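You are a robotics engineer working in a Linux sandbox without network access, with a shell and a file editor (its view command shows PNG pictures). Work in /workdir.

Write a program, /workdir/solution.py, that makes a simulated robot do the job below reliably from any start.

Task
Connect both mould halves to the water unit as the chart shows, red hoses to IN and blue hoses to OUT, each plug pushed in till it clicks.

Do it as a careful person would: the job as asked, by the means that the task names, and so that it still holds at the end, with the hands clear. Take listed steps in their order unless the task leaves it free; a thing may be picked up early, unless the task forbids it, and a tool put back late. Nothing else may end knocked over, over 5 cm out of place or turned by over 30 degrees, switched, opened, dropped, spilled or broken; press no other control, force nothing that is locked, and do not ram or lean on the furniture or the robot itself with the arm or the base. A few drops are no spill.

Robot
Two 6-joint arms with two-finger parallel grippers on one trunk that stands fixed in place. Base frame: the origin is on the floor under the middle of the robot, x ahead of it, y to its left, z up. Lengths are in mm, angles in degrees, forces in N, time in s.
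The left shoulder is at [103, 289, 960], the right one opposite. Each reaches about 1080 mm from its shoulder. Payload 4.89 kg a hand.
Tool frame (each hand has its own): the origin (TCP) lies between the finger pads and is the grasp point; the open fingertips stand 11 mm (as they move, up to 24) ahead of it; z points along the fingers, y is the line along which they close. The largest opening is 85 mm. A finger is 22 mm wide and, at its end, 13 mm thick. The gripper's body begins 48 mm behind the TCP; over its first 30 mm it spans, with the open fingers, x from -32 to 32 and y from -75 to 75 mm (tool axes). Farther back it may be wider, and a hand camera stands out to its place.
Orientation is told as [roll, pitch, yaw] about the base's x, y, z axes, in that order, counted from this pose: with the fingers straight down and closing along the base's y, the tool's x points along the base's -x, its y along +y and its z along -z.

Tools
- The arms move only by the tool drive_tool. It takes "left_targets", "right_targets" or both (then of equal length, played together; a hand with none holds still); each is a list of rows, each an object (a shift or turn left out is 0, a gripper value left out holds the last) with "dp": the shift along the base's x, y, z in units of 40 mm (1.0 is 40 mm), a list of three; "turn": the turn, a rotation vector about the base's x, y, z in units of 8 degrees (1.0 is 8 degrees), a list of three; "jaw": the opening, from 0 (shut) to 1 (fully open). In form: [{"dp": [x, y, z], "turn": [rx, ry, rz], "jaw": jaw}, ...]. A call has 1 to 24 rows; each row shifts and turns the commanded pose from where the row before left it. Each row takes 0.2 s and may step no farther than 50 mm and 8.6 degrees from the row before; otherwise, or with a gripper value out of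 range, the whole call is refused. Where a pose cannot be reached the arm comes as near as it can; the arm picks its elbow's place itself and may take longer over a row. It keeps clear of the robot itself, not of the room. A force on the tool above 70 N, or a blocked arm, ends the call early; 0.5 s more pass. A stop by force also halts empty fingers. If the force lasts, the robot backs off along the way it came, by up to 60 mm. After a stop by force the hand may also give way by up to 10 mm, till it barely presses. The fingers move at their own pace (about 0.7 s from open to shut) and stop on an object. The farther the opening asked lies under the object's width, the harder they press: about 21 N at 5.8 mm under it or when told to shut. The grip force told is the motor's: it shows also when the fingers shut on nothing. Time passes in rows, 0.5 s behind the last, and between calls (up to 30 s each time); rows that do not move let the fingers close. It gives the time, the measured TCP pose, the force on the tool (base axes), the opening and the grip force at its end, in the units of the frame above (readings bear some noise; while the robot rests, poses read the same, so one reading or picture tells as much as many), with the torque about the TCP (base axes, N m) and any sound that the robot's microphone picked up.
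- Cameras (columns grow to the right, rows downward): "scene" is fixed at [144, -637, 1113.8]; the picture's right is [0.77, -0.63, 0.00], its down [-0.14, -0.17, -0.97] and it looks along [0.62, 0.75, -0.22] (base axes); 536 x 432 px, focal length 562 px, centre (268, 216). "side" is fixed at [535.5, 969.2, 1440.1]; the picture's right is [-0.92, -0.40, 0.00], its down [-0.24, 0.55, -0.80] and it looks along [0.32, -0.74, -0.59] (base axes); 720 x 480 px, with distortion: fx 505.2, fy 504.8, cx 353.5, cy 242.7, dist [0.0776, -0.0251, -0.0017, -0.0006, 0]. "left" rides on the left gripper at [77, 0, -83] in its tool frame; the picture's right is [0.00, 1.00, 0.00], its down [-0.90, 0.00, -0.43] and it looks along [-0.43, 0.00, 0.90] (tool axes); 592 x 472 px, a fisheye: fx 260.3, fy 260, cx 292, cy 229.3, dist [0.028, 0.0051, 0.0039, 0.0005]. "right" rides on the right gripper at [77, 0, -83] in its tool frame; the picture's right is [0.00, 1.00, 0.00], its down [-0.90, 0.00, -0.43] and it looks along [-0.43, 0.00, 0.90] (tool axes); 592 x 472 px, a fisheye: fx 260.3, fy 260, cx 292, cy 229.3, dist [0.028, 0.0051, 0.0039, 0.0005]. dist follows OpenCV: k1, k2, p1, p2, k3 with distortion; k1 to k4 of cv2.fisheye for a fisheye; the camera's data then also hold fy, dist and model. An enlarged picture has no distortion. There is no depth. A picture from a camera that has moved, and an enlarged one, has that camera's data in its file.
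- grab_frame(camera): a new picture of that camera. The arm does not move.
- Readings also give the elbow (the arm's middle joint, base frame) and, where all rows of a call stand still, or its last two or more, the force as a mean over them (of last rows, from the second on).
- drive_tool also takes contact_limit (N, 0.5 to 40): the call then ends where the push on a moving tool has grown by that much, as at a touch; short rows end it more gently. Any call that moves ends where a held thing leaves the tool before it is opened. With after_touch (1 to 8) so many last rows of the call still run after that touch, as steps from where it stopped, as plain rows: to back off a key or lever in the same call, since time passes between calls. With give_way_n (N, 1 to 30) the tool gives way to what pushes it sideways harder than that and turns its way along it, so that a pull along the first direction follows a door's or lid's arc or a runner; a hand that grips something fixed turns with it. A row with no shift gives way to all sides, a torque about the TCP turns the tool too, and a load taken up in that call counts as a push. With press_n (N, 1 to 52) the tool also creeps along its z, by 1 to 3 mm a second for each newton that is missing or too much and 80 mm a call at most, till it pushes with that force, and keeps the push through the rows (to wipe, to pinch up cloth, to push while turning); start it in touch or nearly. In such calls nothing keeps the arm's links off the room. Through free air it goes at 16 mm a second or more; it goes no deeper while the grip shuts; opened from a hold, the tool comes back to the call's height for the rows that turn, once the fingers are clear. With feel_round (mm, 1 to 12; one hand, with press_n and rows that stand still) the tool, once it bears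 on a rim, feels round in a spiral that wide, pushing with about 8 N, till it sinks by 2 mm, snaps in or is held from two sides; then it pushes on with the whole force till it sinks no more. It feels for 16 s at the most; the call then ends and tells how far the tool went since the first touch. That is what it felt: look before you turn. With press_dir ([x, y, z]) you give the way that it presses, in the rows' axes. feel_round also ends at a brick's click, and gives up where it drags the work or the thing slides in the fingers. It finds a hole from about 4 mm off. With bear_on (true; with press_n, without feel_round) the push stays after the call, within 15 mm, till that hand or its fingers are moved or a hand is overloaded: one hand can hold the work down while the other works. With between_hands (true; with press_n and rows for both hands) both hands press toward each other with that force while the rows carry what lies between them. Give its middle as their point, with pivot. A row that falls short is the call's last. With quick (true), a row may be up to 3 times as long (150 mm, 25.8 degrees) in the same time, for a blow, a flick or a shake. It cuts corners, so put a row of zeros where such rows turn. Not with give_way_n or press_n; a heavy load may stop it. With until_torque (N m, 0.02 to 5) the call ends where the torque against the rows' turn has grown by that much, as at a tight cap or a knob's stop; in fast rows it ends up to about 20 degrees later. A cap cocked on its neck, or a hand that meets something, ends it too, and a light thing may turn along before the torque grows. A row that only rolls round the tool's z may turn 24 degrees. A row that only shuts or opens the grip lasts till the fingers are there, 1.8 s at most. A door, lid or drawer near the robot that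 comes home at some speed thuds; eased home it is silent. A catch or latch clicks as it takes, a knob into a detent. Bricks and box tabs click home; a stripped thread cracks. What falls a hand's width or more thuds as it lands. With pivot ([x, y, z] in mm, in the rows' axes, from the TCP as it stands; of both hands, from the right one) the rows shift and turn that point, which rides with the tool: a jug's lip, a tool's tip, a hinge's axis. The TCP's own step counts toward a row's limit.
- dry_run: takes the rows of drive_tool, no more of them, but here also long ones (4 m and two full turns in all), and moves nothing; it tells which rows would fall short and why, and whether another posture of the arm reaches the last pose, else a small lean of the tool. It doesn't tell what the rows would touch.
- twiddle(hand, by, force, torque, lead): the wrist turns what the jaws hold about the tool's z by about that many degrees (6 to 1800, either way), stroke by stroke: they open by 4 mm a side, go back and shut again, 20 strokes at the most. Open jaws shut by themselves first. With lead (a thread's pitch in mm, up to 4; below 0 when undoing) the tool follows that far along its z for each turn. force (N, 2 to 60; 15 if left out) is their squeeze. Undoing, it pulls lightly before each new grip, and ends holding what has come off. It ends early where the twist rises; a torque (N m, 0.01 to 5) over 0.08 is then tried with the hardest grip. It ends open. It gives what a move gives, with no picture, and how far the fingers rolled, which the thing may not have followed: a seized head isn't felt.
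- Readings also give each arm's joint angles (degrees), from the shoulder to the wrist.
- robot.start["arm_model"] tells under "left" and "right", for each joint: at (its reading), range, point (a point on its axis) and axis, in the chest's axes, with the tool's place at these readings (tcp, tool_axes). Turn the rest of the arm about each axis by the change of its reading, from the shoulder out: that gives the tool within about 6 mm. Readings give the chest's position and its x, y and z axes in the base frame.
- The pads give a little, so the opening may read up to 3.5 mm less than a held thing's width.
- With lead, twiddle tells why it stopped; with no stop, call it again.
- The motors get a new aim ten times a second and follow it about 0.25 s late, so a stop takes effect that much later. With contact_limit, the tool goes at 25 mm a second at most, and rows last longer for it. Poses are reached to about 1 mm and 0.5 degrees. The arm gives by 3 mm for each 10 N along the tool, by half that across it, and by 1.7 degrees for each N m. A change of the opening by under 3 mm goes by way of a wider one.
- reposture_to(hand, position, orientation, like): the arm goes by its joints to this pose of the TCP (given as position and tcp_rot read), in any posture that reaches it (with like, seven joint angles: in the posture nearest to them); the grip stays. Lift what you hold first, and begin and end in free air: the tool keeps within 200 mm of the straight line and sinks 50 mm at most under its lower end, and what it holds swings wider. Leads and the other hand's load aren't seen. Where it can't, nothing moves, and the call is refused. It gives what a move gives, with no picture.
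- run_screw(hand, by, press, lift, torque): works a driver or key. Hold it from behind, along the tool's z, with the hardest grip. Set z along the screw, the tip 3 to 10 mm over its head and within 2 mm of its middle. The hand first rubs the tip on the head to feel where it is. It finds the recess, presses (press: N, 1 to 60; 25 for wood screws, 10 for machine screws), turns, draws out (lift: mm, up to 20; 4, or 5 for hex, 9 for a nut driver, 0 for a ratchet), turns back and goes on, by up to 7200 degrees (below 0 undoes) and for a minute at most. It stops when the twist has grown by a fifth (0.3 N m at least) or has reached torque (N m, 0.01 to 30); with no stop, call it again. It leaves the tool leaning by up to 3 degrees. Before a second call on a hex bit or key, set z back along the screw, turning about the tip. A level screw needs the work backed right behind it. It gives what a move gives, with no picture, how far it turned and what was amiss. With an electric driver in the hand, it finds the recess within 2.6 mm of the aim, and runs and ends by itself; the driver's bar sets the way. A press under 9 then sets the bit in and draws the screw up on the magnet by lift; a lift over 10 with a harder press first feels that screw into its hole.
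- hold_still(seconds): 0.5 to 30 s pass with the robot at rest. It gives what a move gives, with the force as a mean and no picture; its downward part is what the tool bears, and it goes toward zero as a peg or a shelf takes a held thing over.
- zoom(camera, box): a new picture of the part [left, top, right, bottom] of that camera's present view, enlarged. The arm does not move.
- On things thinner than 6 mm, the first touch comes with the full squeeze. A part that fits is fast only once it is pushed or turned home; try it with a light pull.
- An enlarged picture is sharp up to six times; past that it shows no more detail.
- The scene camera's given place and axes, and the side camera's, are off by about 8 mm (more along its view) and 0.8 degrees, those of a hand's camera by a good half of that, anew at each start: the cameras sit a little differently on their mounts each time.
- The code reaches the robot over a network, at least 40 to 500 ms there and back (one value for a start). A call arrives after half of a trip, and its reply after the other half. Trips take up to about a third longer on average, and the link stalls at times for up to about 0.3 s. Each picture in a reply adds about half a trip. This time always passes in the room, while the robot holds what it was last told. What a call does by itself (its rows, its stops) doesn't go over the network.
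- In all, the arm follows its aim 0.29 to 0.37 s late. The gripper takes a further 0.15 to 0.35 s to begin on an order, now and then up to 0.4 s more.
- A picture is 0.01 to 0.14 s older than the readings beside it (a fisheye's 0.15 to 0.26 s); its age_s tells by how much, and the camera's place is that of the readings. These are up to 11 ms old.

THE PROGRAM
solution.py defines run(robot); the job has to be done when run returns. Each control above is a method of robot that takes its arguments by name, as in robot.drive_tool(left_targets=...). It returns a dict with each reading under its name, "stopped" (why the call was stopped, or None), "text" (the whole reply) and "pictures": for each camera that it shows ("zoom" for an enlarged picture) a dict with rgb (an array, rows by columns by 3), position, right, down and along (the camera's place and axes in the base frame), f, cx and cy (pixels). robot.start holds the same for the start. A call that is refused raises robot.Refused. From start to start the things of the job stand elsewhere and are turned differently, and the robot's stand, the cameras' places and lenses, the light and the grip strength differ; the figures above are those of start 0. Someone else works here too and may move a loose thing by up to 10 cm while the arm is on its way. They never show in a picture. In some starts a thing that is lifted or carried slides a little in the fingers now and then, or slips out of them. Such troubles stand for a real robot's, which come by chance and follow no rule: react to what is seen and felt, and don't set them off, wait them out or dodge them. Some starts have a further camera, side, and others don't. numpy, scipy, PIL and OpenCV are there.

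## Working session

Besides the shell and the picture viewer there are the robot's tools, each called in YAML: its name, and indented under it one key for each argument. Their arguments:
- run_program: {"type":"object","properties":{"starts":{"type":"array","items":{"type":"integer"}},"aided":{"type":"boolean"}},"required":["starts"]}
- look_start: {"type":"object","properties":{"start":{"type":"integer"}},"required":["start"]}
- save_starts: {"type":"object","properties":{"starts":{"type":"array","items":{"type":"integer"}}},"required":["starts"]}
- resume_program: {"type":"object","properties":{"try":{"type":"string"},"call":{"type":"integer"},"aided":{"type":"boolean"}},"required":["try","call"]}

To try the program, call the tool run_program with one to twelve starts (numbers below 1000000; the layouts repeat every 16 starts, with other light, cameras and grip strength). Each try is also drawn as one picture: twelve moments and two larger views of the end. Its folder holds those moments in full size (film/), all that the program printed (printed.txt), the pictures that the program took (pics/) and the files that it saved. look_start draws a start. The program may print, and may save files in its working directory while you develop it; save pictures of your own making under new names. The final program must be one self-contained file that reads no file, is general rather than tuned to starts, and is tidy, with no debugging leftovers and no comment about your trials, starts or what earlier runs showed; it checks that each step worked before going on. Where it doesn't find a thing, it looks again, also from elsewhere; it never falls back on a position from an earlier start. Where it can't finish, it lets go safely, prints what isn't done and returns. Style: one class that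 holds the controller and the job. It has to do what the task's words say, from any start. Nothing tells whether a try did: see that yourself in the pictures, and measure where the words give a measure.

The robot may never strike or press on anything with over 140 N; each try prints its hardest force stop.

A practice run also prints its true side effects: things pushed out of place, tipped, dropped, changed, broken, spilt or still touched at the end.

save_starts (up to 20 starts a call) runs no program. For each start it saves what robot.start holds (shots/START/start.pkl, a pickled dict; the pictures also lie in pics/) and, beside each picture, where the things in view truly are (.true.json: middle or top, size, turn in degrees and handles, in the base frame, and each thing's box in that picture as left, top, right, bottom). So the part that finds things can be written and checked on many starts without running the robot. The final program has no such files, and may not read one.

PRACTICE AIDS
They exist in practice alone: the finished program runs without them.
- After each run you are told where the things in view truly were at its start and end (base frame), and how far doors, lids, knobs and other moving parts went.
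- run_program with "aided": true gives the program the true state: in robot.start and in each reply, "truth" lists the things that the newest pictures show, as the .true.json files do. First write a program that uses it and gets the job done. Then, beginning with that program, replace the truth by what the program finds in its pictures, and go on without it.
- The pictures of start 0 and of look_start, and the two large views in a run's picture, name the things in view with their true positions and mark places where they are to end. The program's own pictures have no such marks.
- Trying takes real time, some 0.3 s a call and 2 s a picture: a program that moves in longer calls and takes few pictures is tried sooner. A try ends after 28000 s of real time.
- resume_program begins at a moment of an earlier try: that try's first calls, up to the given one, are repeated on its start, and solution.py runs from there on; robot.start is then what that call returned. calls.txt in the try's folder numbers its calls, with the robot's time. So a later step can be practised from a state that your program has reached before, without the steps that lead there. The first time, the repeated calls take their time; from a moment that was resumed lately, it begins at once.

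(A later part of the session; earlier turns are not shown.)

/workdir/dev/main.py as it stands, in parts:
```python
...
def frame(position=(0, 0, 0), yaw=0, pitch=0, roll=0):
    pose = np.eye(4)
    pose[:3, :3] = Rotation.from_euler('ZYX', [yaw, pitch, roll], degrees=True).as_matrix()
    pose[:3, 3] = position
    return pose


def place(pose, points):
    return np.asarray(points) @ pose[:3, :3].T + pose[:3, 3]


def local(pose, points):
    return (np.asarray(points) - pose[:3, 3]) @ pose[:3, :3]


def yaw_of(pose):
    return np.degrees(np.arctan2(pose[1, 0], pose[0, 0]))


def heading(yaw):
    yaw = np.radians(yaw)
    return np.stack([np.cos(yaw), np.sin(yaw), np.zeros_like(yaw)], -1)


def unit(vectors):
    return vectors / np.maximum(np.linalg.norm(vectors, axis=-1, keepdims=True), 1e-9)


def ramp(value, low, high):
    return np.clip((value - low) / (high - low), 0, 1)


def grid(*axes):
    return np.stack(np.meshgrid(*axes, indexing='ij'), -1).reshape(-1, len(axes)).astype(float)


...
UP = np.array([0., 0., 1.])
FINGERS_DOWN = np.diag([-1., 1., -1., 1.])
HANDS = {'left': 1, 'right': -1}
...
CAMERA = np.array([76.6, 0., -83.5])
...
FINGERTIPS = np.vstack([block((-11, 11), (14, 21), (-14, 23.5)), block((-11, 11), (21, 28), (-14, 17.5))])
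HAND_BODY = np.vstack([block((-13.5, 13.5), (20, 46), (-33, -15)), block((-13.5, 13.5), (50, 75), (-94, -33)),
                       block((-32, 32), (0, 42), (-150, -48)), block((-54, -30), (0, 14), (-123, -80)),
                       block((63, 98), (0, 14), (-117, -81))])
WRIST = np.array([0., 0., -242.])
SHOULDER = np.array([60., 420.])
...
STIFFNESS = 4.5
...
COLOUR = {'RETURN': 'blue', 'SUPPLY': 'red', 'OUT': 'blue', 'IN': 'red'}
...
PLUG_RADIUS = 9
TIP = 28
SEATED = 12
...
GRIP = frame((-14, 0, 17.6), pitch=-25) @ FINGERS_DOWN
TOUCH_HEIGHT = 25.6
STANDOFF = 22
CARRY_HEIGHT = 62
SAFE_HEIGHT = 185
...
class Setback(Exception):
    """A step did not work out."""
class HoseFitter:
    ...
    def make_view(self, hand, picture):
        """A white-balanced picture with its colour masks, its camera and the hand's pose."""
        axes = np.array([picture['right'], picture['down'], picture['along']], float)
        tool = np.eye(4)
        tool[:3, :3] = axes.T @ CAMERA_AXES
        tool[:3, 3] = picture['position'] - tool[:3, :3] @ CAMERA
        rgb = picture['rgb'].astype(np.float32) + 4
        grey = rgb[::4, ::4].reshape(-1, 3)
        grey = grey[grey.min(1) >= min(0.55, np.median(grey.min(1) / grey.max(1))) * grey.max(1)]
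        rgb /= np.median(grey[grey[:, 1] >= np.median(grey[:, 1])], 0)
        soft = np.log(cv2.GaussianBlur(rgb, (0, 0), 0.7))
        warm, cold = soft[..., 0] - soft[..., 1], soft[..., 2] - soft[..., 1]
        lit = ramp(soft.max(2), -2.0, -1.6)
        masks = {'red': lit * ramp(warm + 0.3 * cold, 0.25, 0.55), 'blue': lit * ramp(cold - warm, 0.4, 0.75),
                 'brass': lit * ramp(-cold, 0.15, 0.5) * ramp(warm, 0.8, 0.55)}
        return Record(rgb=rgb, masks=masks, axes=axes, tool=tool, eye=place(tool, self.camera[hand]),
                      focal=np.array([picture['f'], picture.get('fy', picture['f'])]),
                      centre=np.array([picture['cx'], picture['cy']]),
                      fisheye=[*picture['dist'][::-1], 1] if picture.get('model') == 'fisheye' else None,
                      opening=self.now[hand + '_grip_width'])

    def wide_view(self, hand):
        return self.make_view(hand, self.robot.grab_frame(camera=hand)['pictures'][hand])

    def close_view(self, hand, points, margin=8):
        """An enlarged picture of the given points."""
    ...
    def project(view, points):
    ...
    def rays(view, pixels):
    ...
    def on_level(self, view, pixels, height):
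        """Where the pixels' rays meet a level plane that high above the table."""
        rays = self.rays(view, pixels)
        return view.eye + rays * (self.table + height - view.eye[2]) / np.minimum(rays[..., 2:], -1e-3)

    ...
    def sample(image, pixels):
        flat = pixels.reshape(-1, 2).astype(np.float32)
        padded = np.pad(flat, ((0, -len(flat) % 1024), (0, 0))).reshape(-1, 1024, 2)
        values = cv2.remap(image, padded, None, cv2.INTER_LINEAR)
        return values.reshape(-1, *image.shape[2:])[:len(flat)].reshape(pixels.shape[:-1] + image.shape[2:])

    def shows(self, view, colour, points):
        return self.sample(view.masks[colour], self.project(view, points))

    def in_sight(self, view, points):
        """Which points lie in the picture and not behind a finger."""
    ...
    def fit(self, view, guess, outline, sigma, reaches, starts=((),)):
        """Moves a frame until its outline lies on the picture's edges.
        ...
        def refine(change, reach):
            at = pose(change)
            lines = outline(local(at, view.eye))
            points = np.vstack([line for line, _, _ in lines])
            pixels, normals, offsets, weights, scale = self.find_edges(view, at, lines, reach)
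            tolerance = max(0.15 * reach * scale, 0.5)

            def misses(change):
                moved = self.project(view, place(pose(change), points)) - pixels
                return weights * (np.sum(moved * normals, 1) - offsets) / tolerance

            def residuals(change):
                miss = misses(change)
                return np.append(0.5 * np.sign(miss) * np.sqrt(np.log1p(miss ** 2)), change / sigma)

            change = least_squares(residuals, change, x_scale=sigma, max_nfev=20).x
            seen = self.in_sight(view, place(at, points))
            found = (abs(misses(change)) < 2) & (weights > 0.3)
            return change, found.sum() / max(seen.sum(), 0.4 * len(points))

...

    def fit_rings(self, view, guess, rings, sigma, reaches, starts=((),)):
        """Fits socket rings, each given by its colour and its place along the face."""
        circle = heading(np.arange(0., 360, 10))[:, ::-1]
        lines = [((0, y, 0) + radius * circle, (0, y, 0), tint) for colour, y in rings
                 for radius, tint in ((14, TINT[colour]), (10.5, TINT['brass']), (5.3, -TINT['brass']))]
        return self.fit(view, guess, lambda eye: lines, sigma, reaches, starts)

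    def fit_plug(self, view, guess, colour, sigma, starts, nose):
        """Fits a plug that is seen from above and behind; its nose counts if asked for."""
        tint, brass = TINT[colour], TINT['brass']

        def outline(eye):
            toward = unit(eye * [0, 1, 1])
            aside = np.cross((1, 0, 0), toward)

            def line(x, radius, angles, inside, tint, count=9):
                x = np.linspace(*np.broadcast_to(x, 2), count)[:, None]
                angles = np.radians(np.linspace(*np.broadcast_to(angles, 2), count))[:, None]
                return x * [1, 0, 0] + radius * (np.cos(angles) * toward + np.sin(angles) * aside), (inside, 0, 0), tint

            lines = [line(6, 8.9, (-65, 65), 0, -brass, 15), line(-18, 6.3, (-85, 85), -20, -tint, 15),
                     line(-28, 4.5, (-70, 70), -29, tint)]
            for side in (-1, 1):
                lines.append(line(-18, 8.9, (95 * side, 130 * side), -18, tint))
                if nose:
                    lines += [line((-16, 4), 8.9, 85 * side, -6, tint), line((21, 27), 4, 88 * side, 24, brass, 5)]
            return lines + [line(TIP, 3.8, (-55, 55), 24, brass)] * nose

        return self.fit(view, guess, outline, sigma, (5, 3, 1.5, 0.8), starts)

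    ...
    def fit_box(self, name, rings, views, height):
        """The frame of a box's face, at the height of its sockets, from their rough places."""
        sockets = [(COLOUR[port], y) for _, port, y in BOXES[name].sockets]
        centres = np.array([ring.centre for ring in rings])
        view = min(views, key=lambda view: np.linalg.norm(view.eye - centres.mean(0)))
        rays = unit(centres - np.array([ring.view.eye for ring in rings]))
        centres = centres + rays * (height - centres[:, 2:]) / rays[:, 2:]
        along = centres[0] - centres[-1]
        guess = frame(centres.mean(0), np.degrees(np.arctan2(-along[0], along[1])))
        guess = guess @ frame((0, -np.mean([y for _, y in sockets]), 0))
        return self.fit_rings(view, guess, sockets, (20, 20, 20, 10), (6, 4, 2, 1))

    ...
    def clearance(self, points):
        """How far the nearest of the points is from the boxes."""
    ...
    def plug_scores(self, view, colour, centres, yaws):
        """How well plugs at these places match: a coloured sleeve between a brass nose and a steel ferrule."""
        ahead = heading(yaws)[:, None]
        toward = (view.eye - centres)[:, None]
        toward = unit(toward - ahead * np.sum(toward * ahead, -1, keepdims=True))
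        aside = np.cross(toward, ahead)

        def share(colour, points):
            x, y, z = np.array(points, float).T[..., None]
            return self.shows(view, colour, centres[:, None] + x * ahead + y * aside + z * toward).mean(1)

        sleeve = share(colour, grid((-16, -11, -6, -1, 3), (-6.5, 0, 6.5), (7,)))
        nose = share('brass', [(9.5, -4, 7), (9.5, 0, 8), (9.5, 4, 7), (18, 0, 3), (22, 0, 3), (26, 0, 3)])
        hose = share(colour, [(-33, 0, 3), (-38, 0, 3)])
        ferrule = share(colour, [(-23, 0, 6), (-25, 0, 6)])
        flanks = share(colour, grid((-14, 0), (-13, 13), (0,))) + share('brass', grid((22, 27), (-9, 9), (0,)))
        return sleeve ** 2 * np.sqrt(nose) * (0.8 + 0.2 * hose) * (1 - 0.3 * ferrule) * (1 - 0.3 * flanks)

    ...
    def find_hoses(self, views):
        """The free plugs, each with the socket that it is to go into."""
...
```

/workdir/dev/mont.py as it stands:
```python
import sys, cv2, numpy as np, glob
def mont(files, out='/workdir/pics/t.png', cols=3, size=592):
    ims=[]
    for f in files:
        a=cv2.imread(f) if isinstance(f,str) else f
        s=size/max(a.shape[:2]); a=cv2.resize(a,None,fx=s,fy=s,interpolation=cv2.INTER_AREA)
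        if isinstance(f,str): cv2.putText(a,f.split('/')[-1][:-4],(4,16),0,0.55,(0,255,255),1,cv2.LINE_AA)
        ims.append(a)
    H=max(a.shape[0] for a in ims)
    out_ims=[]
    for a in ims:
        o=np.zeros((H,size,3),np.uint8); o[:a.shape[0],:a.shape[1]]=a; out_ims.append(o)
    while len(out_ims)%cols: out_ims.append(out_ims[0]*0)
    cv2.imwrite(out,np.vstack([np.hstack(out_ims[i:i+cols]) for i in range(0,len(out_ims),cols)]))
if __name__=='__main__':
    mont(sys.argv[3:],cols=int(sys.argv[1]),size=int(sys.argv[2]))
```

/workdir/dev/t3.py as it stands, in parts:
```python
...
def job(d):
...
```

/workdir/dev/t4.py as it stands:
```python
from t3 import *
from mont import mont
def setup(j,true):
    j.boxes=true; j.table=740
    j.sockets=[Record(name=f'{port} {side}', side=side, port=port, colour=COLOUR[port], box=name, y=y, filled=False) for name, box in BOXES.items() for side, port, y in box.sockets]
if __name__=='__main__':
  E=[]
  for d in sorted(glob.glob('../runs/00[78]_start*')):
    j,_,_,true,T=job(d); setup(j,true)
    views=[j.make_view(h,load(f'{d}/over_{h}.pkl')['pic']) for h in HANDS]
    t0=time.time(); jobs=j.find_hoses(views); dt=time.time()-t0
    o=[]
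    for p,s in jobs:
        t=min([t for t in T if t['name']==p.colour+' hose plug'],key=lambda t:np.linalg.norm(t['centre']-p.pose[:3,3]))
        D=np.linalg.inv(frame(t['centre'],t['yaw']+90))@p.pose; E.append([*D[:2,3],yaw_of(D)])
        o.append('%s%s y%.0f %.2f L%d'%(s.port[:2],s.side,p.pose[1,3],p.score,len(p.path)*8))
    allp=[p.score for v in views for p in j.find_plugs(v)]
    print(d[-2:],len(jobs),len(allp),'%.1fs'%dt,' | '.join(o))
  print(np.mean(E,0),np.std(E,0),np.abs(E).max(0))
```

View /workdir/pics/t.png

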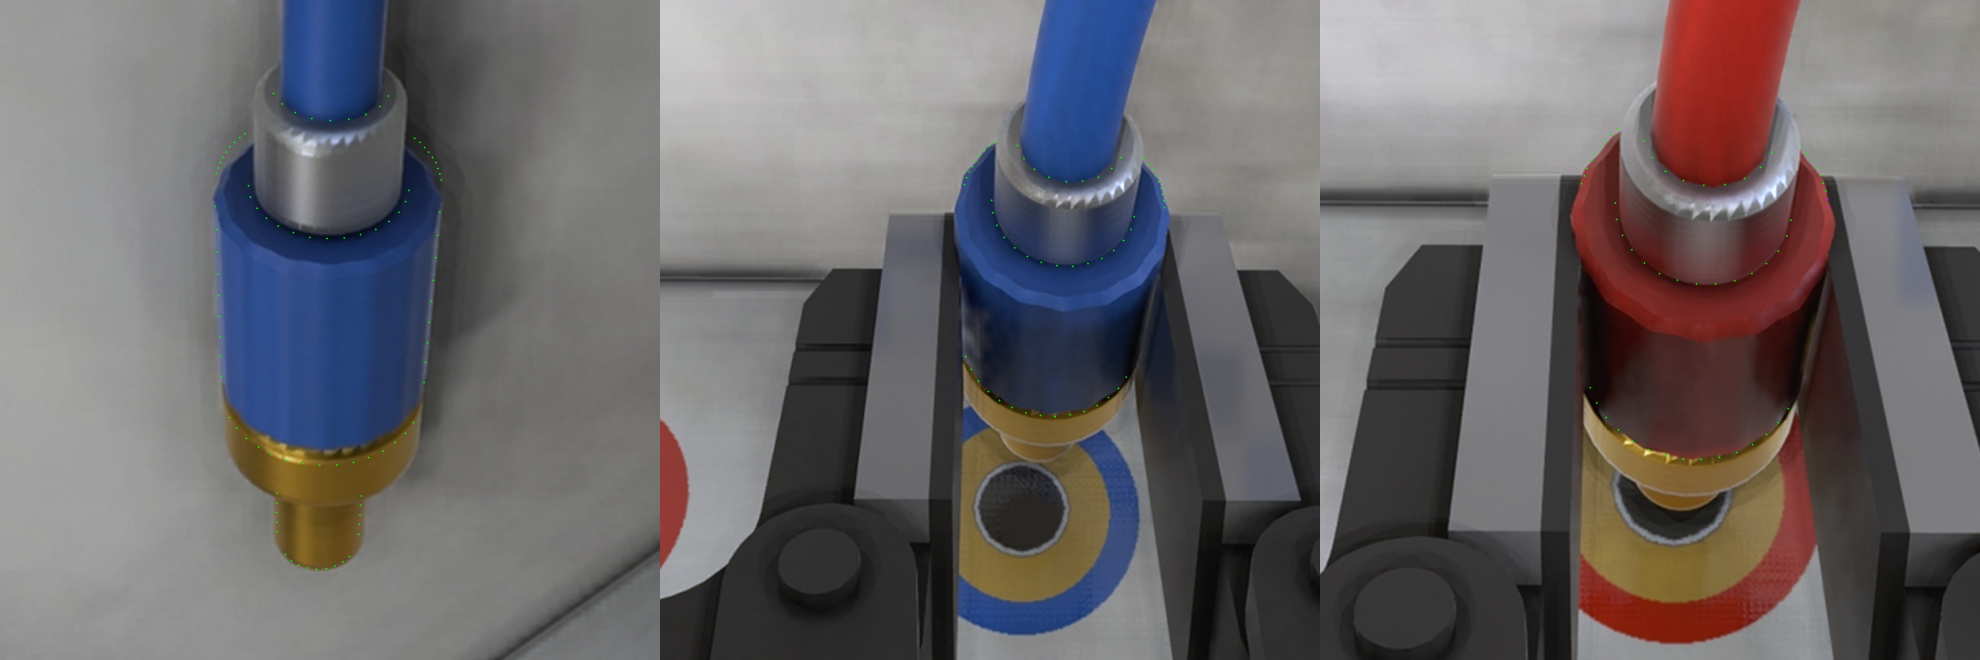

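```bash
cd /workdir/dev && cat > t6.py <<'E'
from t3 import *
from mont import mont
C=[]
for d in sorted(glob.glob('../runs/00[78]_start*')):
    j,views,rings,true,T=job(d)
    for v in views:
        for t in T:
            if 'plug' in t['name']:
                p=frame(t['centre'],t['yaw']+90); e=local(p,v.eye)
                if j.in_sight(v,place(p,[(-30,0,0),(30,0,0)])).all(): C.append((abs(e[0])+0.3*np.linalg.norm(e),p,v,e))
C.sort(key=lambda c:c[0]); ims=[]
for c,p,v,e in C[:6]:
    u=unit(e*[0,1,1]); a=np.cross([1,0,0],u); print(e.round())
    X,Y=np.meshgrid(np.arange(-36,36,.08),np.arange(-14,14,.08))
    im=np.clip(j.sample(v.rgb,j.project(v,place(p,X[...,None]*[1,0,0]+Y[...,None]*a)))*190,0,255).astype(np.uint8)[...,::-1].copy()
    for x in range(-32,33,4): im[::5,int((x+36)/.08)]=(0,255,0) if x%28 else (255,255,255)
    for y in (-9,-4,4,9): im[int((y+14)/.08),::5]=(0,255,0)
    ims.append(im)
mont(ims,cols=2,size=900)
E
python3 t6.py
```

```text
[ -1. 129. 144.]
[   0. -126.  148.]
[   2. -143.  148.]
[   5. -162.  142.]
[-18. 115. 143.]
[ -6. 175. 146.]
```

View /workdir/pics/t.png

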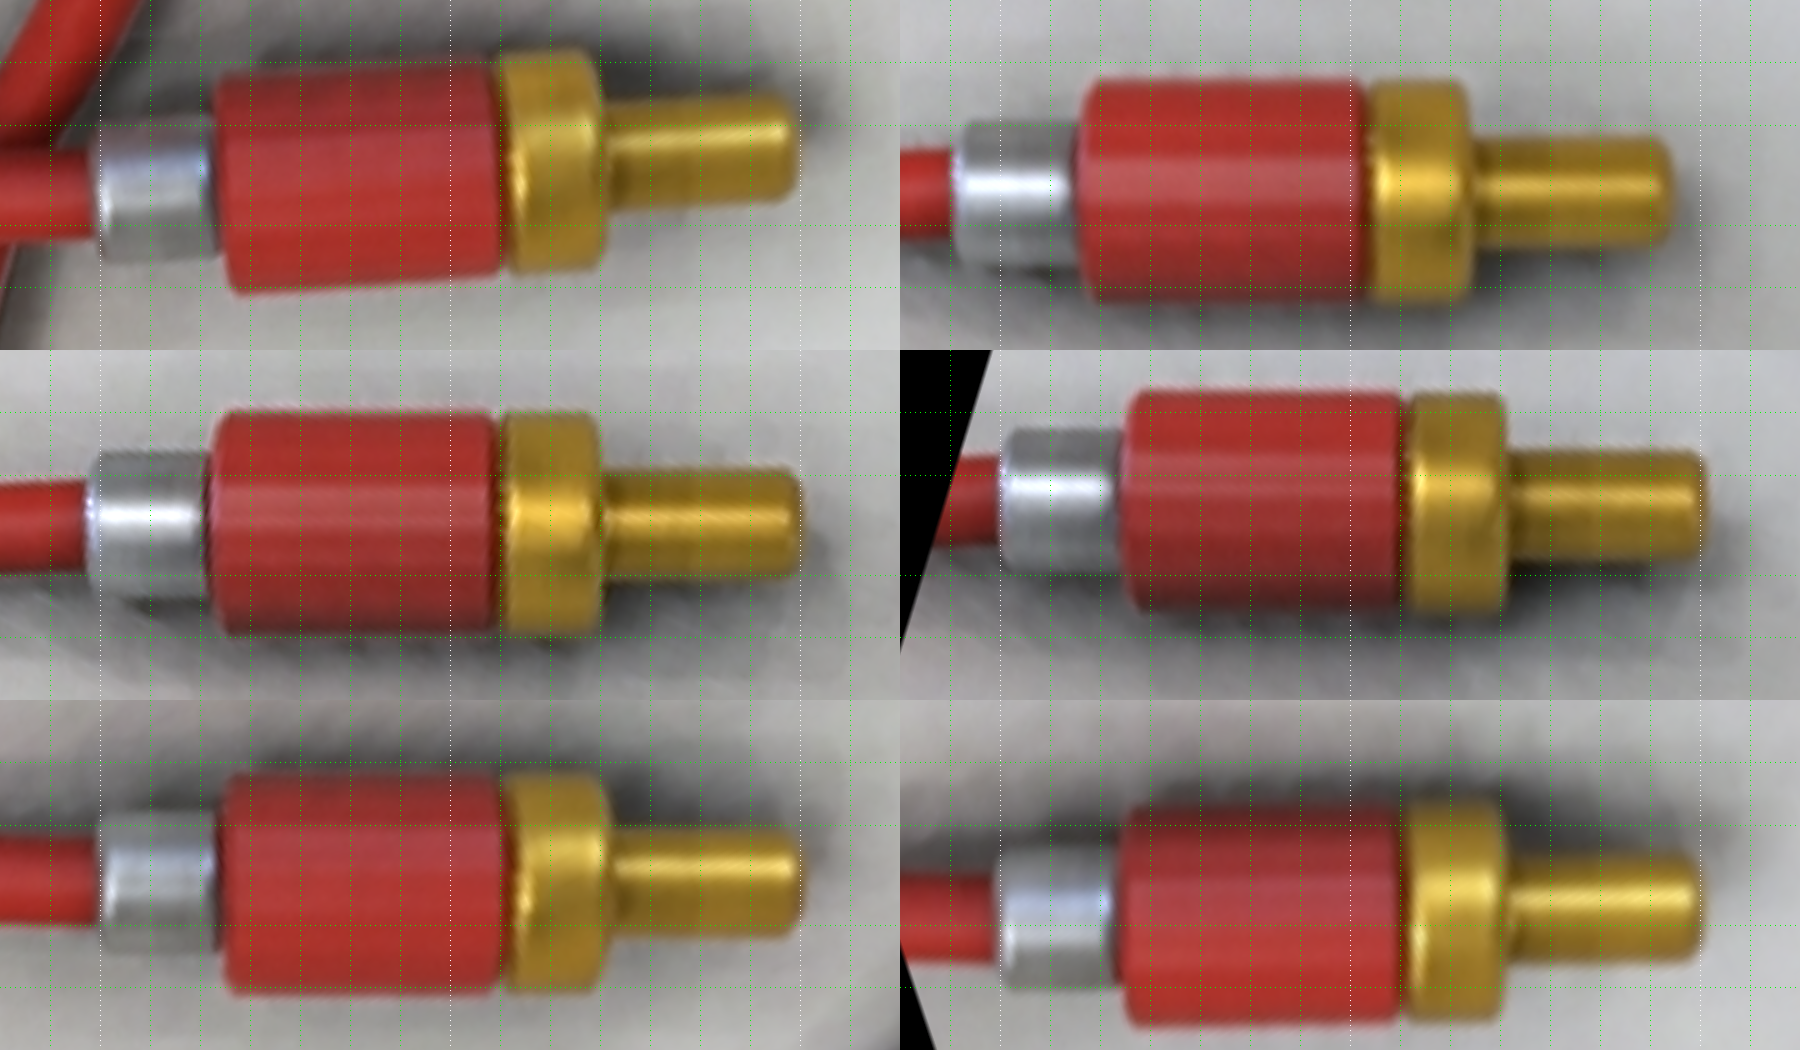

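```bash
cd /workdir/dev && python3 - <<'E'
s=open('main.py').read()
a=s.index("            lines = [line(6, 8.9"); b=s.index("        return self.fit(view, guess, outline, sigma, (5")
s=s[:a]+"""            lines = [line(3, 8.9, (-65, 65), 0, -brass, 15), line(-18, 5.8, (-85, 85), -20, -tint, 15),
                     line(-28, 3.6, (-80, 80), -29, tint), line(11, 8.8, (-40, 40), 8, brass)]
            for side in (-1, 1):
                lines.append(line(-17.2, 8.85, (90 * side, 130 * side), -17, tint))
                if nose:
                    lines += [line((-15, 2), 8.9, 85 * side, -6, tint), line((22, 26), 4.5, 88 * side, 24, brass, 5)]
            return lines + [line(27.2, 4.4, (-55, 55), 24, brass)] * nose

"""+s[b:]
s=s.replace("grid((-16, -11, -6, -1, 3), (-6.5, 0, 6.5), (7,))","grid((-15, -11, -7, -3, 1), (-6, 0, 6), (7,))")
s=s.replace("[(9.5, -4, 7), (9.5, 0, 8), (9.5, 4, 7), (18, 0, 3)","[(8, -5, 7), (8, 0, 8), (8, 5, 7), (18, 0, 3)")
s=s.replace("ramp(cold - warm, 0.4, 0.75)","ramp(cold - warm, 0.35, 0.6)")
open('main.py','w').write(s)
E
python3 t5.py | tail -6; python3 t4.py | cut -c1-200 | tail -5
```

```text
0.8446601941747572 [0.1994469  0.69723687 0.00240552] -55.2308522094809
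0.14(1.0) -0.12(1.0) 0.06(1.0) -0.09(0.8) 0.01(1.0) 0.04(1.0) -0.20(1.0) -0.01(1.0) 0.06(1.0) -0.19(1.0) -0.27(1.0)
0.9090909090909091 [-5.40877895  0.12238288 -1.60980663] [-2.76022697e-01  3.23973339e-01 -2.48480834e-17]
0.12(0.9) -0.16(1.0) 0.11(1.0) -0.12(1.0) 0.06(1.0) 0.02(1.0)
0.9242424242424242 [-2.49981074  0.0714674  -0.18871713] [4.69389063e-02 9.57622061e-01 2.48480834e-17]
0.05(0.9) -0.08(0.6) 0.02(1.0) 0.10(1.0) 0.05(1.0) -0.01(1.0)
28 8 12 2.9s INA y482 1.00 L376 | SUA y87 1.00 L376 | SUB y68 0.99 L376 | INB y-313 1.00 L376 | OUA y544 0.78 L320 | REA y205 0.86 L320 | REB y11 0.94 L320 | OUB y-329 0.73 L320
29 8 12 2.9s INA y523 1.00 L368 | SUA y138 1.00 L368 | SUB y-1 1.00 L376 | INB y-374 0.95 L376 | OUA y553 0.94 L320 | REA y213 0.99 L320 | REB y119 0.92 L320 | OUB y-207 0.96 L320
30 8 12 2.6s INA y578 0.99 L376 | SUA y188 1.00 L376 | SUB y76 1.00 L376 | INB y-315 0.99 L376 | OUA y542 0.89 L320 | REA y203 0.94 L320 | REB y44 0.94 L320 | OUB y-294 0.74 L320
31 8 13 2.8s INA y386 1.00 L376 | SUA y-4 1.00 L376 | SUB y148 0.99 L376 | INB y-243 1.00 L376 | OUA y494 0.94 L320 | REA y155 0.86 L320 | REB y74 0.80 L320 | OUB y-267 0.81 L320
[-2.0670182  -0.86480075 -0.21428571] [2.51032031 2.00317936 1.66002076] [10.30597113  5.04884151  4.        ]
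```

View /workdir/pics/t.png

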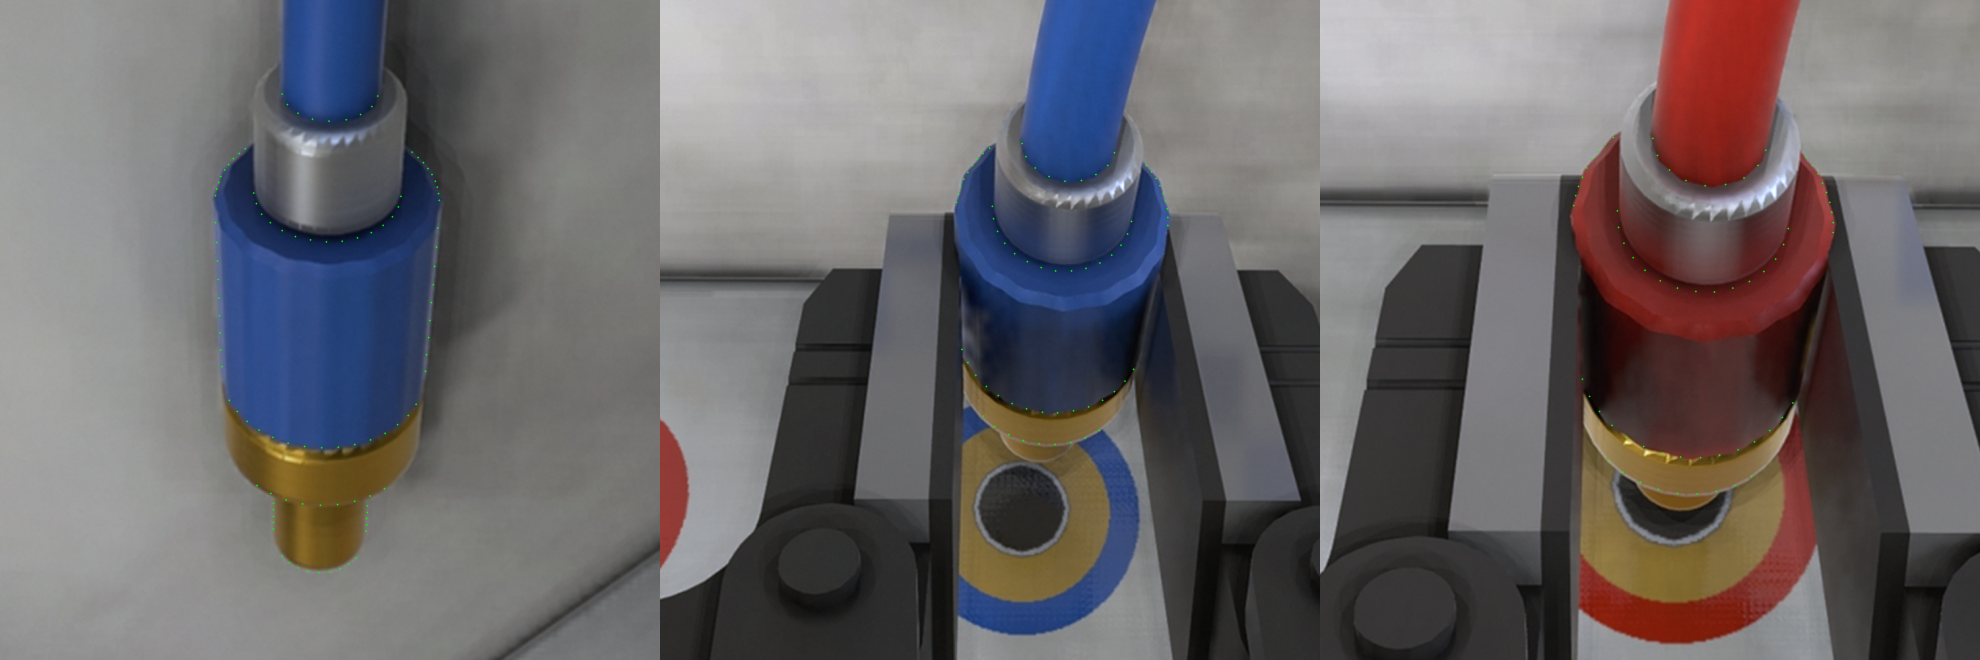

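```bash
cd /workdir/dev && python3 - <<'E'
s=open('main.py').read()
s=s.replace("found = (abs(misses(change)) < 2) & (weights > 0.3)","found = (abs(misses(change)) * tolerance < weights * max(1, 0.4 * scale)) & (weights > 0.25)")
s=s.replace('''    def fit_rings(self, view, guess, rings, sigma, reaches, starts=((),)):
        """Fits socket rings, each given by its colour and its place along the face."""
        circle = heading(np.arange(0., 360, 10))[:, ::-1]
''','''    def fit_rings(self, view, guess, rings, sigma, reaches, starts=((),), arc=175):
        """Fits socket rings, each given by its colour and its place along the face, so far round from the top."""
        circle = heading(np.linspace(-arc, arc, 36))[:, ::-1]
''')
s=s.replace("return self.fit_rings(view, guess, sockets, (20, 20, 20, 10), (6, 4, 2, 1))",
"""ray = local(guess, guess[:3, 3] + unit(rays.mean(0)))
        return self.fit_rings(view, guess, sockets, (20, 20, 20, 10), (4, 3, 2, 1), [k * ray for k in (0, 8, -8)])""")
s+='''
    def clutter(self, view, plug):
        """Points of the hoses and plugs round a plug."""
        coloured = np.max(list(view.masks.values()), 0) > 0.6
        points = self.on_level(view, np.argwhere(coloured)[:, ::-1], 6)
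        own = self.on_level(view, self.project(view, place(plug, [(-TIP - 8, 0, 0), (TIP + 6, 0, 0)])), 6)
        along = np.clip((points - own[0]) @ (own[1] - own[0]) / np.sum((own[1] - own[0]) ** 2), 0, 1)
        slant = unit(local(plug, view.eye)[1:])[1]
        other = np.linalg.norm(points - own[0] - along[:, None] * (own[1] - own[0]), axis=1) > 9 / slant + 2
        return cKDTree(np.vstack([points[other, :2], (0, 0)]))

    def look_over(self):
        """Looks down on the bench, from other places too while a plug is missing."""
        centre = self.boxes['water unit'][:2, 3]
        best = None
        for x, y, z, tilt in ((-95, 220, 260, 2), (-50, 300, 300, 0), (-150, 170, 300, 5)):
            self.travel({hand: frame((*(centre + (x, y * side)), self.table + z), pitch=-tilt) @ FINGERS_DOWN
                         for hand, side in HANDS.items()}, jaw=85)
            views = [self.wide_view(hand) for hand in HANDS]
            for socket in self.sockets:
                if socket.filled and not self.holds_plug(views, socket):
                    socket.filled = socket.latched = False
            jobs = self.find_hoses(views)
            if best is None or len(jobs) > len(best):
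                best = jobs
            if len(jobs) == sum(not socket.filled for socket in self.sockets):
                break
        return best

    def holds_plug(self, views, socket):
        sleeve = place(self.mouth(socket), grid((-28, -23, -18, -13), (-4, 0, 4), (5,)))
        return any(self.shows(view, socket.colour, sleeve).mean() > 0.4 for view in views)

    # Planning

    @staticmethod
    def stretch(hand, tool):
        return np.linalg.norm(place(tool, WRIST)[:2] - SHOULDER * (1, HANDS[hand]))

    def plan_grasp(self, plug, clutter):
        """The grasp with most room. The fingers may come down askew, as they turn the plug when they shut."""
        grasps = []
        for turn in (0, 8, -8, 16, -16, 24, -24, 32, -32):
            tool = plug @ frame((-7, 0, 0), turn) @ frame((7, 0, 0)) @ GRIP
            room = min(self.clearance(place(tool, HAND_BODY)), self.clearance(place(tool, FINGERTIPS)) - 4)
            level = tool @ np.linalg.inv(GRIP)
            for spare in (10, 6):
                opening = 2 * PLUG_RADIUS + spare + 0.3 * abs(turn)
                tips = grid(np.arange(-19, 5, 3), opening / 2 + np.arange(0, 13, 3), (0,))
                free = clutter.query(place(level, np.vstack([tips, tips * (1, -1, 1)]))[:, :2])[0].min()
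                merit = min(room, 10) + 3 * min(free, 4) + 0.4 * spare - 0.08 * abs(turn)
                merit -= 0.2 * max(abs(yaw_of(level)) - 80, 0)
                usable = room > 3 and free > 1 and abs(yaw_of(level)) < 125
                grasps.append(Record(tool=tool, opening=opening, merit=merit, usable=usable, room=room, free=free))
        return max(grasps, key=lambda grasp: (grasp.usable, grasp.merit))

    def plan_roll(self, mouth, grip):
        """The least roll about the plug's axis that keeps the hand off the boxes when the plug is home."""
        rooms = {roll: self.clearance(place(mouth @ frame((-SEATED, 0, 0), roll=roll) @ grip, HAND_BODY))
                 for roll in range(-45, 46, 5)}
        roll = max(rooms, key=lambda roll: min(rooms[roll], 7) - 0.05 * abs(roll))
        if rooms[roll] < 1:
            raise Setback('there is no room for the hand at the socket')
        return roll

    def plan_carry(self, start, goal, grip):
        """A way between two low poses that passes over the hoses and round the boxes."""
        rise = self.table + CARRY_HEIGHT - (goal @ np.linalg.inv(grip))[2, 3]
        above = frame(rise * UP) @ goal
        lifted = frame(max(above[2, 3] - start[2, 3], 10) * UP) @ start
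        load = np.vstack([HAND_BODY[::3], FINGERTIPS[::3], local(grip, grid((0, 14, TIP), (-6, 6), (0,)))])
        needed = min(12, self.clearance(place(lifted, load)) - 1, self.clearance(place(above, load)) - 1)
        for first, second in sorted(grid(*[(0, 25, 50, 80, 120)] * 2), key=sum):
            path = [lifted, frame((-first, 0, 0)) @ lifted, frame((-second, 0, 0)) @ above, above]
            if all(self.clearance(place(self.blend(a, b, share), load)) > needed
                   for a, b in zip(path, path[1:]) for share in np.linspace(0, 1, 25)):
                return path + [goal]
        raise Setback('there is no free way for the plug')

    @staticmethod
    def blend(start, goal, share):
        pose = start + share * (goal - start)
        turn = Rotation.from_matrix(goal[:3, :3] @ start[:3, :3].T).as_rotvec()
        pose[:3, :3] = Rotation.from_rotvec(share * turn).as_matrix() @ start[:3, :3]
        return pose

    def choose(self, jobs):
        """The next plug: the unit's ends first, and before others those that would end up under a hose."""
        options = []
        for plug, socket in jobs:
            grasp = self.plan_grasp(plug.pose, self.clutter(plug.view, plug.pose))
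            mouth = self.mouth(socket)
            hand = min(HANDS, key=lambda hand: max(self.stretch(hand, grasp.tool),
                                                   self.stretch(hand, mouth @ frame((-SEATED, 0, 0)) @ GRIP)))
            lane = [local(mouth, other.pose[:3, 3]) for other, _ in jobs if other is not plug]
            cost = list(COLOUR).index(socket.port) + 0.6 * socket.tries + 4 * (not grasp.usable)
            cost += 1.5 * any(x > -200 and abs(y) < 35 for x, y, _ in lane)
            options.append((cost, Record(hand=hand, plug=plug, socket=socket, grasp=grasp)))
        return min(options, key=lambda option: option[0])[1]

    # Moving

    def pose(self, hand):
        roll, pitch, yaw = self.now[hand + '_tcp_rot']
        return frame(self.now[hand + '_position'], yaw, pitch, roll) @ FINGERS_DOWN

    def force(self, hand):
        return np.array(self.now[hand + '_wrist_force'])

    def drive(self, rows, **options):
        """Plays rows for one or both hands and listens for a click; tells whether they ran to their end."""
        count = max(map(len, rows.values()))
        for first in range(0, count, 24):
            targets = {hand + '_targets': (steps + [{'dp': [0, 0, 0]}] * count)[first:min(first + 24, count)]
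                       for hand, steps in rows.items()}
            self.now = self.robot.drive_tool(**targets, **options)
            self.clicked |= any(line.startswith('heard') and ('snap' in line or 'click' in line)
                                for line in self.now['text'].splitlines())
            if self.now['stopped']:
                return False
        return True

    @staticmethod
    def rows(path, step=45, rests=1, jaw=None):
        rows = []
        for start, goal in zip(path, path[1:]):
            shift = goal[:3, 3] - start[:3, 3]
            turn = Rotation.from_matrix(goal[:3, :3] @ start[:3, :3].T).as_rotvec(degrees=True)
            count = int(np.ceil(max(np.linalg.norm(shift) / step, np.linalg.norm(turn) / 8) - 1e-6))
            rows += [{'dp': (shift / count / 40).tolist(), 'turn': (turn / count / 8).tolist()} for _ in range(count)]
        rows += [{'dp': [0, 0, 0]}] * rests
        return rows if jaw is None else [{**row, 'jaw': jaw / 85} for row in rows]

    def travel(self, goals, jaw=None):
        """Moves through the free air above the boxes."""
        if not self.drive({hand: self.rows([self.pose(hand), goal], rests=2, jaw=jaw) for hand, goal in goals.items()}):
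            raise Setback('a hand was stopped on its way')

    def creep(self, hand, path, start=None, limit=15):
        """Moves slowly among the things, ready to stop at a touch."""
        start = self.pose(hand) if start is None else start
        if not self.drive({hand: self.rows([start, *path])}, contact_limit=limit):
            raise Setback('the hand met something or lost the plug')
        if np.linalg.norm(self.pose(hand)[:3, 3] - path[-1][:3, 3]) > 8:
            raise Setback('the hand fell short')

    def slide(self, hand, shift, step=45, rests=1, **options):
        return self.drive({hand: self.rows([np.eye(4), frame(shift)], step, rests)}, **options)

    def set_jaw(self, hand, opening):
        self.drive({hand: [{'jaw': opening / 85}, {'dp': [0, 0, 0]}]})
        return self.now[hand + '_grip_width']

    def touch_down(self, hand, depth):
        """Lowers the hand until it touches, so far at most, and eases off."""
        rows = self.rows([np.eye(4), frame(-depth * UP), frame((1 - depth) * UP)], max(1.5, depth / 20), rests=0)
        self.drive({hand: rows}, contact_limit=4, after_touch=1)

    def withdraw(self, hand):
        """Lifts the fingers off what lies between them, then the hand to the free air."""
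        tool = self.pose(hand)
        if tool[2, 3] < self.table + SAFE_HEIGHT - 10:
            self.drive({hand: self.rows([tool, tool @ frame((8, 0, -30))], rests=0)}, contact_limit=25)
            self.slide(hand, (self.table + SAFE_HEIGHT - self.pose(hand)[2, 3]) * UP, step=25, rests=0)

    # The job

    def hover(self, hand, tool, opening):
        """Parks the other hand and brings this one above the pose."""
        other = next(name for name in HANDS if name != hand)
        self.travel({hand: frame((self.table + SAFE_HEIGHT - tool[2, 3]) * UP) @ tool,
                     other: frame((520, 480 * HANDS[other], self.table + 330)) @ FINGERS_DOWN}, jaw=opening)
        self.creep(hand, [frame(45 * UP) @ tool])

    def pick(self, hand, plug, grasp):
        """Takes a closer look at the plug and grips it by its sleeve."""
        self.hover(hand, grasp.tool, grasp.opening)
        view = self.close_view(hand, place(plug.pose, grid((-45, 40), (-40, 40), (0,))))
        pose, share = self.fit_plug(view, plug.pose, plug.colour, (6, 6, 3, 8, 5),
                                    [(), (6,), (-6,), (0, 6), (0, -6), (-8, 0, 8), (-16, 0, 16)], nose=True)
        if share < 0.55:
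            raise Setback('the plug is no longer there')
        if abs(pose[2, 0]) < 0.08:
            pose = frame(pose[:3, 3], yaw_of(pose))
        grasp = self.plan_grasp(pose, self.clutter(view, pose))
        if not grasp.usable:
            raise Setback('there is no room for the fingers')
        if abs(grasp.opening - view.opening) > 1.5:
            self.set_jaw(hand, grasp.opening)
        self.creep(hand, [frame(35 * UP) @ grasp.tool, frame(6 * UP) @ grasp.tool], view.tool, limit=8)
        self.touch_down(hand, 10)
        if self.pose(hand)[2, 3] > grasp.tool[2, 3] + 5:
            raise Setback('a finger came down on something')
        if not 15 < self.set_jaw(hand, 0) < 20:
            raise Setback('the fingers missed the sleeve')

    def aim(self, hand, socket, grip):
        """Lines the held plug up with the socket's ring, both seen in one picture."""
        mouth = self.mouth(socket)
        for _ in range(5):
            held = place(self.pose(hand) @ np.linalg.inv(grip), grid((-TIP, TIP), (-10, 10), (-12, 12)))
            view = self.close_view(hand, np.vstack([held, place(mouth, grid((0,), (-16, 16), (-16, 16)))]))
            plug, share = self.fit_plug(view, view.tool @ np.linalg.inv(grip), socket.colour, (4, 1, 3, 1.5, 5),
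                                        [(), (6,), (-6,), (0, 0, 0, 0, 14), (0, 0, 0, 0, -14), (-12,), (12,)], nose=False)
            if share < 0.55:
                raise Setback('the plug does not sit well in the fingers')
            mouth, share = self.fit_rings(view, mouth, [(socket.colour, 0)], (3, 5, 5), (3, 2, 1),
                                          [(), (0, 4), (0, -4), (0, 0, 4), (0, 0, -4)], arc=110)
            if share < 0.55:
                raise Setback('the socket is not where it was seen')
            grip = np.linalg.inv(plug) @ view.tool
            roll = self.plan_roll(mouth, grip)
            goal = mouth @ frame((-TIP - STANDOFF, 0, 0), roll=roll) @ grip
            self.creep(hand, [goal], view.tool)
            if np.abs(local(mouth, place(plug, [(-10, 0, 0), (TIP, 0, 0)]))[:, 1:]).max() < 1.2:
                break
        return mouth, grip, roll

    def enter(self, hand, mouth):
        """Eases the nose into the socket; gives how deep it went."""
        axis, start = mouth[:3, 0], self.pose(hand)[:3, 3]
        if self.slide(hand, (STANDOFF - 4) * axis, rests=0, contact_limit=8):
            self.slide(hand, 13 * axis, step=1, contact_limit=7)
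        return (self.pose(hand)[:3, 3] - start) @ axis - STANDOFF

    def is_fast(self, hand, axis, slack):
        """Tries the plug with a light pull."""
        start = self.pose(hand)[:3, 3]
        for _ in range(6):
            pull = (self.force(hand) - slack) @ axis
            if pull > 6:
                self.slide(hand, pull / STIFFNESS * axis)
                return True
            if (start - self.pose(hand)[:3, 3]) @ axis > 6:
                break
            self.slide(hand, (pull - 9) / STIFFNESS * axis, step=2, rests=3)
        return False

    def press_home(self, hand, mouth, roll):
        """Grips the ferrule of a plug that sits in its socket and pushes on the sleeve's shoulder."""
        tool = mouth @ frame((-SEATED - 30, 0, -2.5), roll=roll) @ GRIP
        self.set_jaw(hand, 28)
        self.creep(hand, [tool])
        self.set_jaw(hand, 0)
        self.slide(hand, 17 * mouth[:3, 0], step=1.5, rests=3, contact_limit=35)

    def connect(self, hand, socket):
        """Carries the held plug to the socket and pushes it in till it clicks."""
        mouth, grip = self.mouth(socket), GRIP
        goal = mouth @ frame((-TIP - STANDOFF, 0, 0), roll=self.plan_roll(mouth, grip)) @ grip
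        self.creep(hand, self.plan_carry(self.pose(hand), goal, grip))
        self.clicked = False
        for _ in range(3):
            mouth, grip, roll = self.aim(hand, socket, grip)
            axis, slack = mouth[:3, 0], self.force(hand)
            depth = self.enter(hand, mouth)
            if depth > 4.5:
                break
            self.slide(hand, -(depth + STANDOFF) * axis, step=8)
        else:
            raise Setback('the plug did not go in')
        socket.filled = True
        finger_gap = -local(mouth, place(self.pose(hand), FINGERTIPS))[:, 0].max()
        self.slide(hand, min(TIP - SEATED - depth + 7, finger_gap + 2) * axis, step=1.5, rests=3, contact_limit=28)
        for _ in range(3):
            if not self.clicked:
                self.press_home(hand, mouth, roll)
            socket.latched = self.is_fast(hand, axis, slack)
            if socket.latched and self.clicked:
                break
            self.clicked = False
        self.set_jaw(hand, 28)

    def put_down(self, hand):
        """Lays what the hand holds on the table and lets go."""
        tool = self.pose(hand)
        if self.now[hand + '_grasp_force'] > 5 and self.now[hand + '_grip_width'] > 4:
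            if tool[2, 3] > self.table + TOUCH_HEIGHT + 10:
                level = frame(tool[:3, 3], yaw_of(tool @ np.linalg.inv(GRIP))) @ frame((-45, 0, 0))
                level[:3, :3] = (level @ GRIP)[:3, :3]
                self.drive({hand: self.rows([tool, level])}, contact_limit=15)
                self.touch_down(hand, self.pose(hand)[2, 3] - self.table - TOUCH_HEIGHT)
        self.set_jaw(hand, max(28, self.now[hand + '_grip_width'] + 6))

    def work(self):
        self.survey()
        for _ in range(24):
            jobs = self.look_over()
            if not jobs:
                return
            step = self.choose(jobs)
            step.socket.tries += 1
            try:
                self.pick(step.hand, step.plug, step.grasp)
                self.connect(step.hand, step.socket)
            except Setback as setback:
                print(f'{step.socket.name}: {setback}')
                self.put_down(step.hand)
            self.withdraw(step.hand)

    def run(self):
        try:
            self.work()
        except (Setback, self.robot.Refused) as problem:
            print('Stopped:', problem)
        missing = [socket.name for socket in self.sockets if not socket.latched]
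        if missing or not self.sockets:
            print('Not connected:', ', '.join(missing) or 'all sockets')
        else:
            print('All eight plugs are clicked in.')


def run(robot):
    HoseFitter(robot).run()
'''
open('main.py','w').write(s)
E
cat > dbg.py <<'E'


# ---- development harness ----
import pickle, os, traceback
LOG = open('log.txt', 'a')
def r1(x): return np.round(np.array(x, float), 1).tolist()
def six(T): return r1([*T[:3, 3], *Rotation.from_matrix(T[:3, :3]).as_euler('ZYX', degrees=True)])
class Dbg(HoseFitter):
    n = 0
    truth = None
    def log(s, *a): print('%6.1f' % s.now['t'], *a, file=LOG, flush=True)
    def __init__(s, robot):
        super().__init__(robot)
        for name in ('zoom', 'grab_frame'):
            pass
    def keep(s, hand, reply, key):
        s.n += 1; s.truth = reply.get('truth')
        pickle.dump({'pic': dict(reply['pictures'][key]), 'hand': hand, 'truth': s.truth, 'camera': s.camera[hand], 'boxes': s.boxes, 'table': s.table,
                     'filled': [k.name for k in s.sockets if k.filled],
                     'read': {k: v for k, v in s.now.items() if k != 'pictures'}}, open('v%03d.pkl' % s.n, 'wb'))
        return reply
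    def drive(s, rows, **o):
        ok = super().drive(rows, **o)
        h = list(rows)[0]
        heard = [l for l in s.now['text'].splitlines() if l.startswith('heard')]
        if len(rows) == 1 or heard or not ok:
            s.log('   drv', h[0], len(rows[h]), o.get('contact_limit', ''), s.now[h + '_position'], s.now[h + '_tcp_rot'], 'F', s.now[h + '_wrist_force'], 'w', s.now[h + '_grip_width'], s.now[h + '_grasp_force'], s.now['stopped'] or '', *heard)
        return ok
    def vs_truth(s, pose, colour):
        T = [t for t in s.truth or [] if t['name'] == colour + ' hose plug']
        if not T: return ''
        t = min(T, key=lambda t: np.linalg.norm(t['centre'] - pose[:3, 3]))
        return 'err %s tilt %s' % (six(np.linalg.inv(frame(t['centre'], t['yaw'] + 90)) @ pose)[:5], t['tilt'])
    def fit_plug(s, view, guess, colour, sigma, starts, nose):
        p, q = super().fit_plug(view, guess, colour, sigma, starts, nose)
        s.log(' hover' if nose else ' held', 'v%03d' % s.n, 'q %.2f' % q, 'd', six(np.linalg.inv(guess) @ p)[:5], 'at', six(p)[:5], s.vs_truth(p, colour)); s.lastplug = p
        return p, q
    def fit_rings(s, view, guess, rings, sigma, reaches, starts=((),), arc=175):
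        p, q = super().fit_rings(view, guess, rings, sigma, reaches, starts, arc)
        if arc < 170: s.log(' ring', 'q %.2f' % q, 'd', six(np.linalg.inv(guess) @ p)[:3], 'at', six(p)[:4], 'tip', r1(local(p, place(s.lastplug, (TIP, 0, 0)))))
        return p, q
    def survey(s):
        super().survey(); s.log('survey', s.n, {k: six(v)[:4] for k, v in s.boxes.items()}, [r1(c - CAMERA) for c in s.camera.values()])
    def choose(s, jobs):
        c = super().choose(jobs)
        s.log('jobs v%03d' % s.n, ' | '.join('%s %s' % (k.name, [round(x) for x in (*p.pose[:2, 3], yaw_of(p.pose))]) for p, k in jobs))
        s.log('CHOSE', c.socket.name, c.hand, 'room %.1f free %.1f open %.0f yaw %.0f' % (c.grasp.room, c.grasp.free, c.grasp.opening, yaw_of(c.grasp.tool @ np.linalg.inv(GRIP))), c.grasp.usable)
        return c
    def enter(s, *a):
        d = super().enter(*a); s.log(' enter depth %.1f' % d)
        if d < 4.5: print('miss', end='; ')
        return d
    def press_home(s, *a):
        s.log(' press_home'); print('shoulder', end='; '); return super().press_home(*a)
    def is_fast(s, *a):
        d = super().is_fast(*a); s.log(' fast', d, 'clicked', s.clicked); return d
    def put_down(s, *a):
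        s.log(' SETBACK', sys.exc_info()[1]); return super().put_down(*a)
import sys
class Tap:
    def __init__(s, robot): s.robot = robot
    def __getattr__(s, k): return getattr(s.robot, k)
    def zoom(s, camera, box): return s.job.keep(camera, s.robot.zoom(camera=camera, box=box), 'zoom')
    def grab_frame(s, camera): return s.job.keep(camera, s.robot.grab_frame(camera=camera), camera)
def run(robot):
    tap = Tap(robot); job = Dbg(tap); tap.job = job
    job.run()
    print('t=%.0f pics=%d tries=%d' % (job.now['t'], job.n, sum(k.tries for k in job.sockets)))
E
cat > mk.sh <<'E'
#!/bin/bash
cd /workdir; cat dev/main.py dev/dbg.py > solution.py; python3 -m pyflakes dev/main.py 2>/dev/null; python3 -c "import ast;ast.parse(open('solution.py').read())"; wc -l dev/main.py
E
chmod +x mk.sh; ./mk.sh; python3 t3.py | sed -n '4p;17,30p' | cut -c1-250; df -h /workdir | tail -1
```

```text
808 dev/main.py
19 rbbrrbbr [array([ 7.4,  0. , -3.4]), array([-0.3, -0.9,  8.9])]  [-0.9  1.1  0.2  0.7] 1.00 [ 3.1 -2.2  0.2  0.7] 0.99 [ 0.2 -2.8  3.4  0.2] 0.92 2.2s
[[-0.42 -0.68 -0.08  0.44]
 [-0.89 -0.63  0.15  0.1 ]
 [-1.84 -0.02  0.54  0.03]] [[0.98 1.05 1.09 0.78]
 [2.06 1.14 1.32 0.39]
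 [2.73 1.12 1.68 0.96]]
/dev/vda        252G  1.8G   80G   3% /
```

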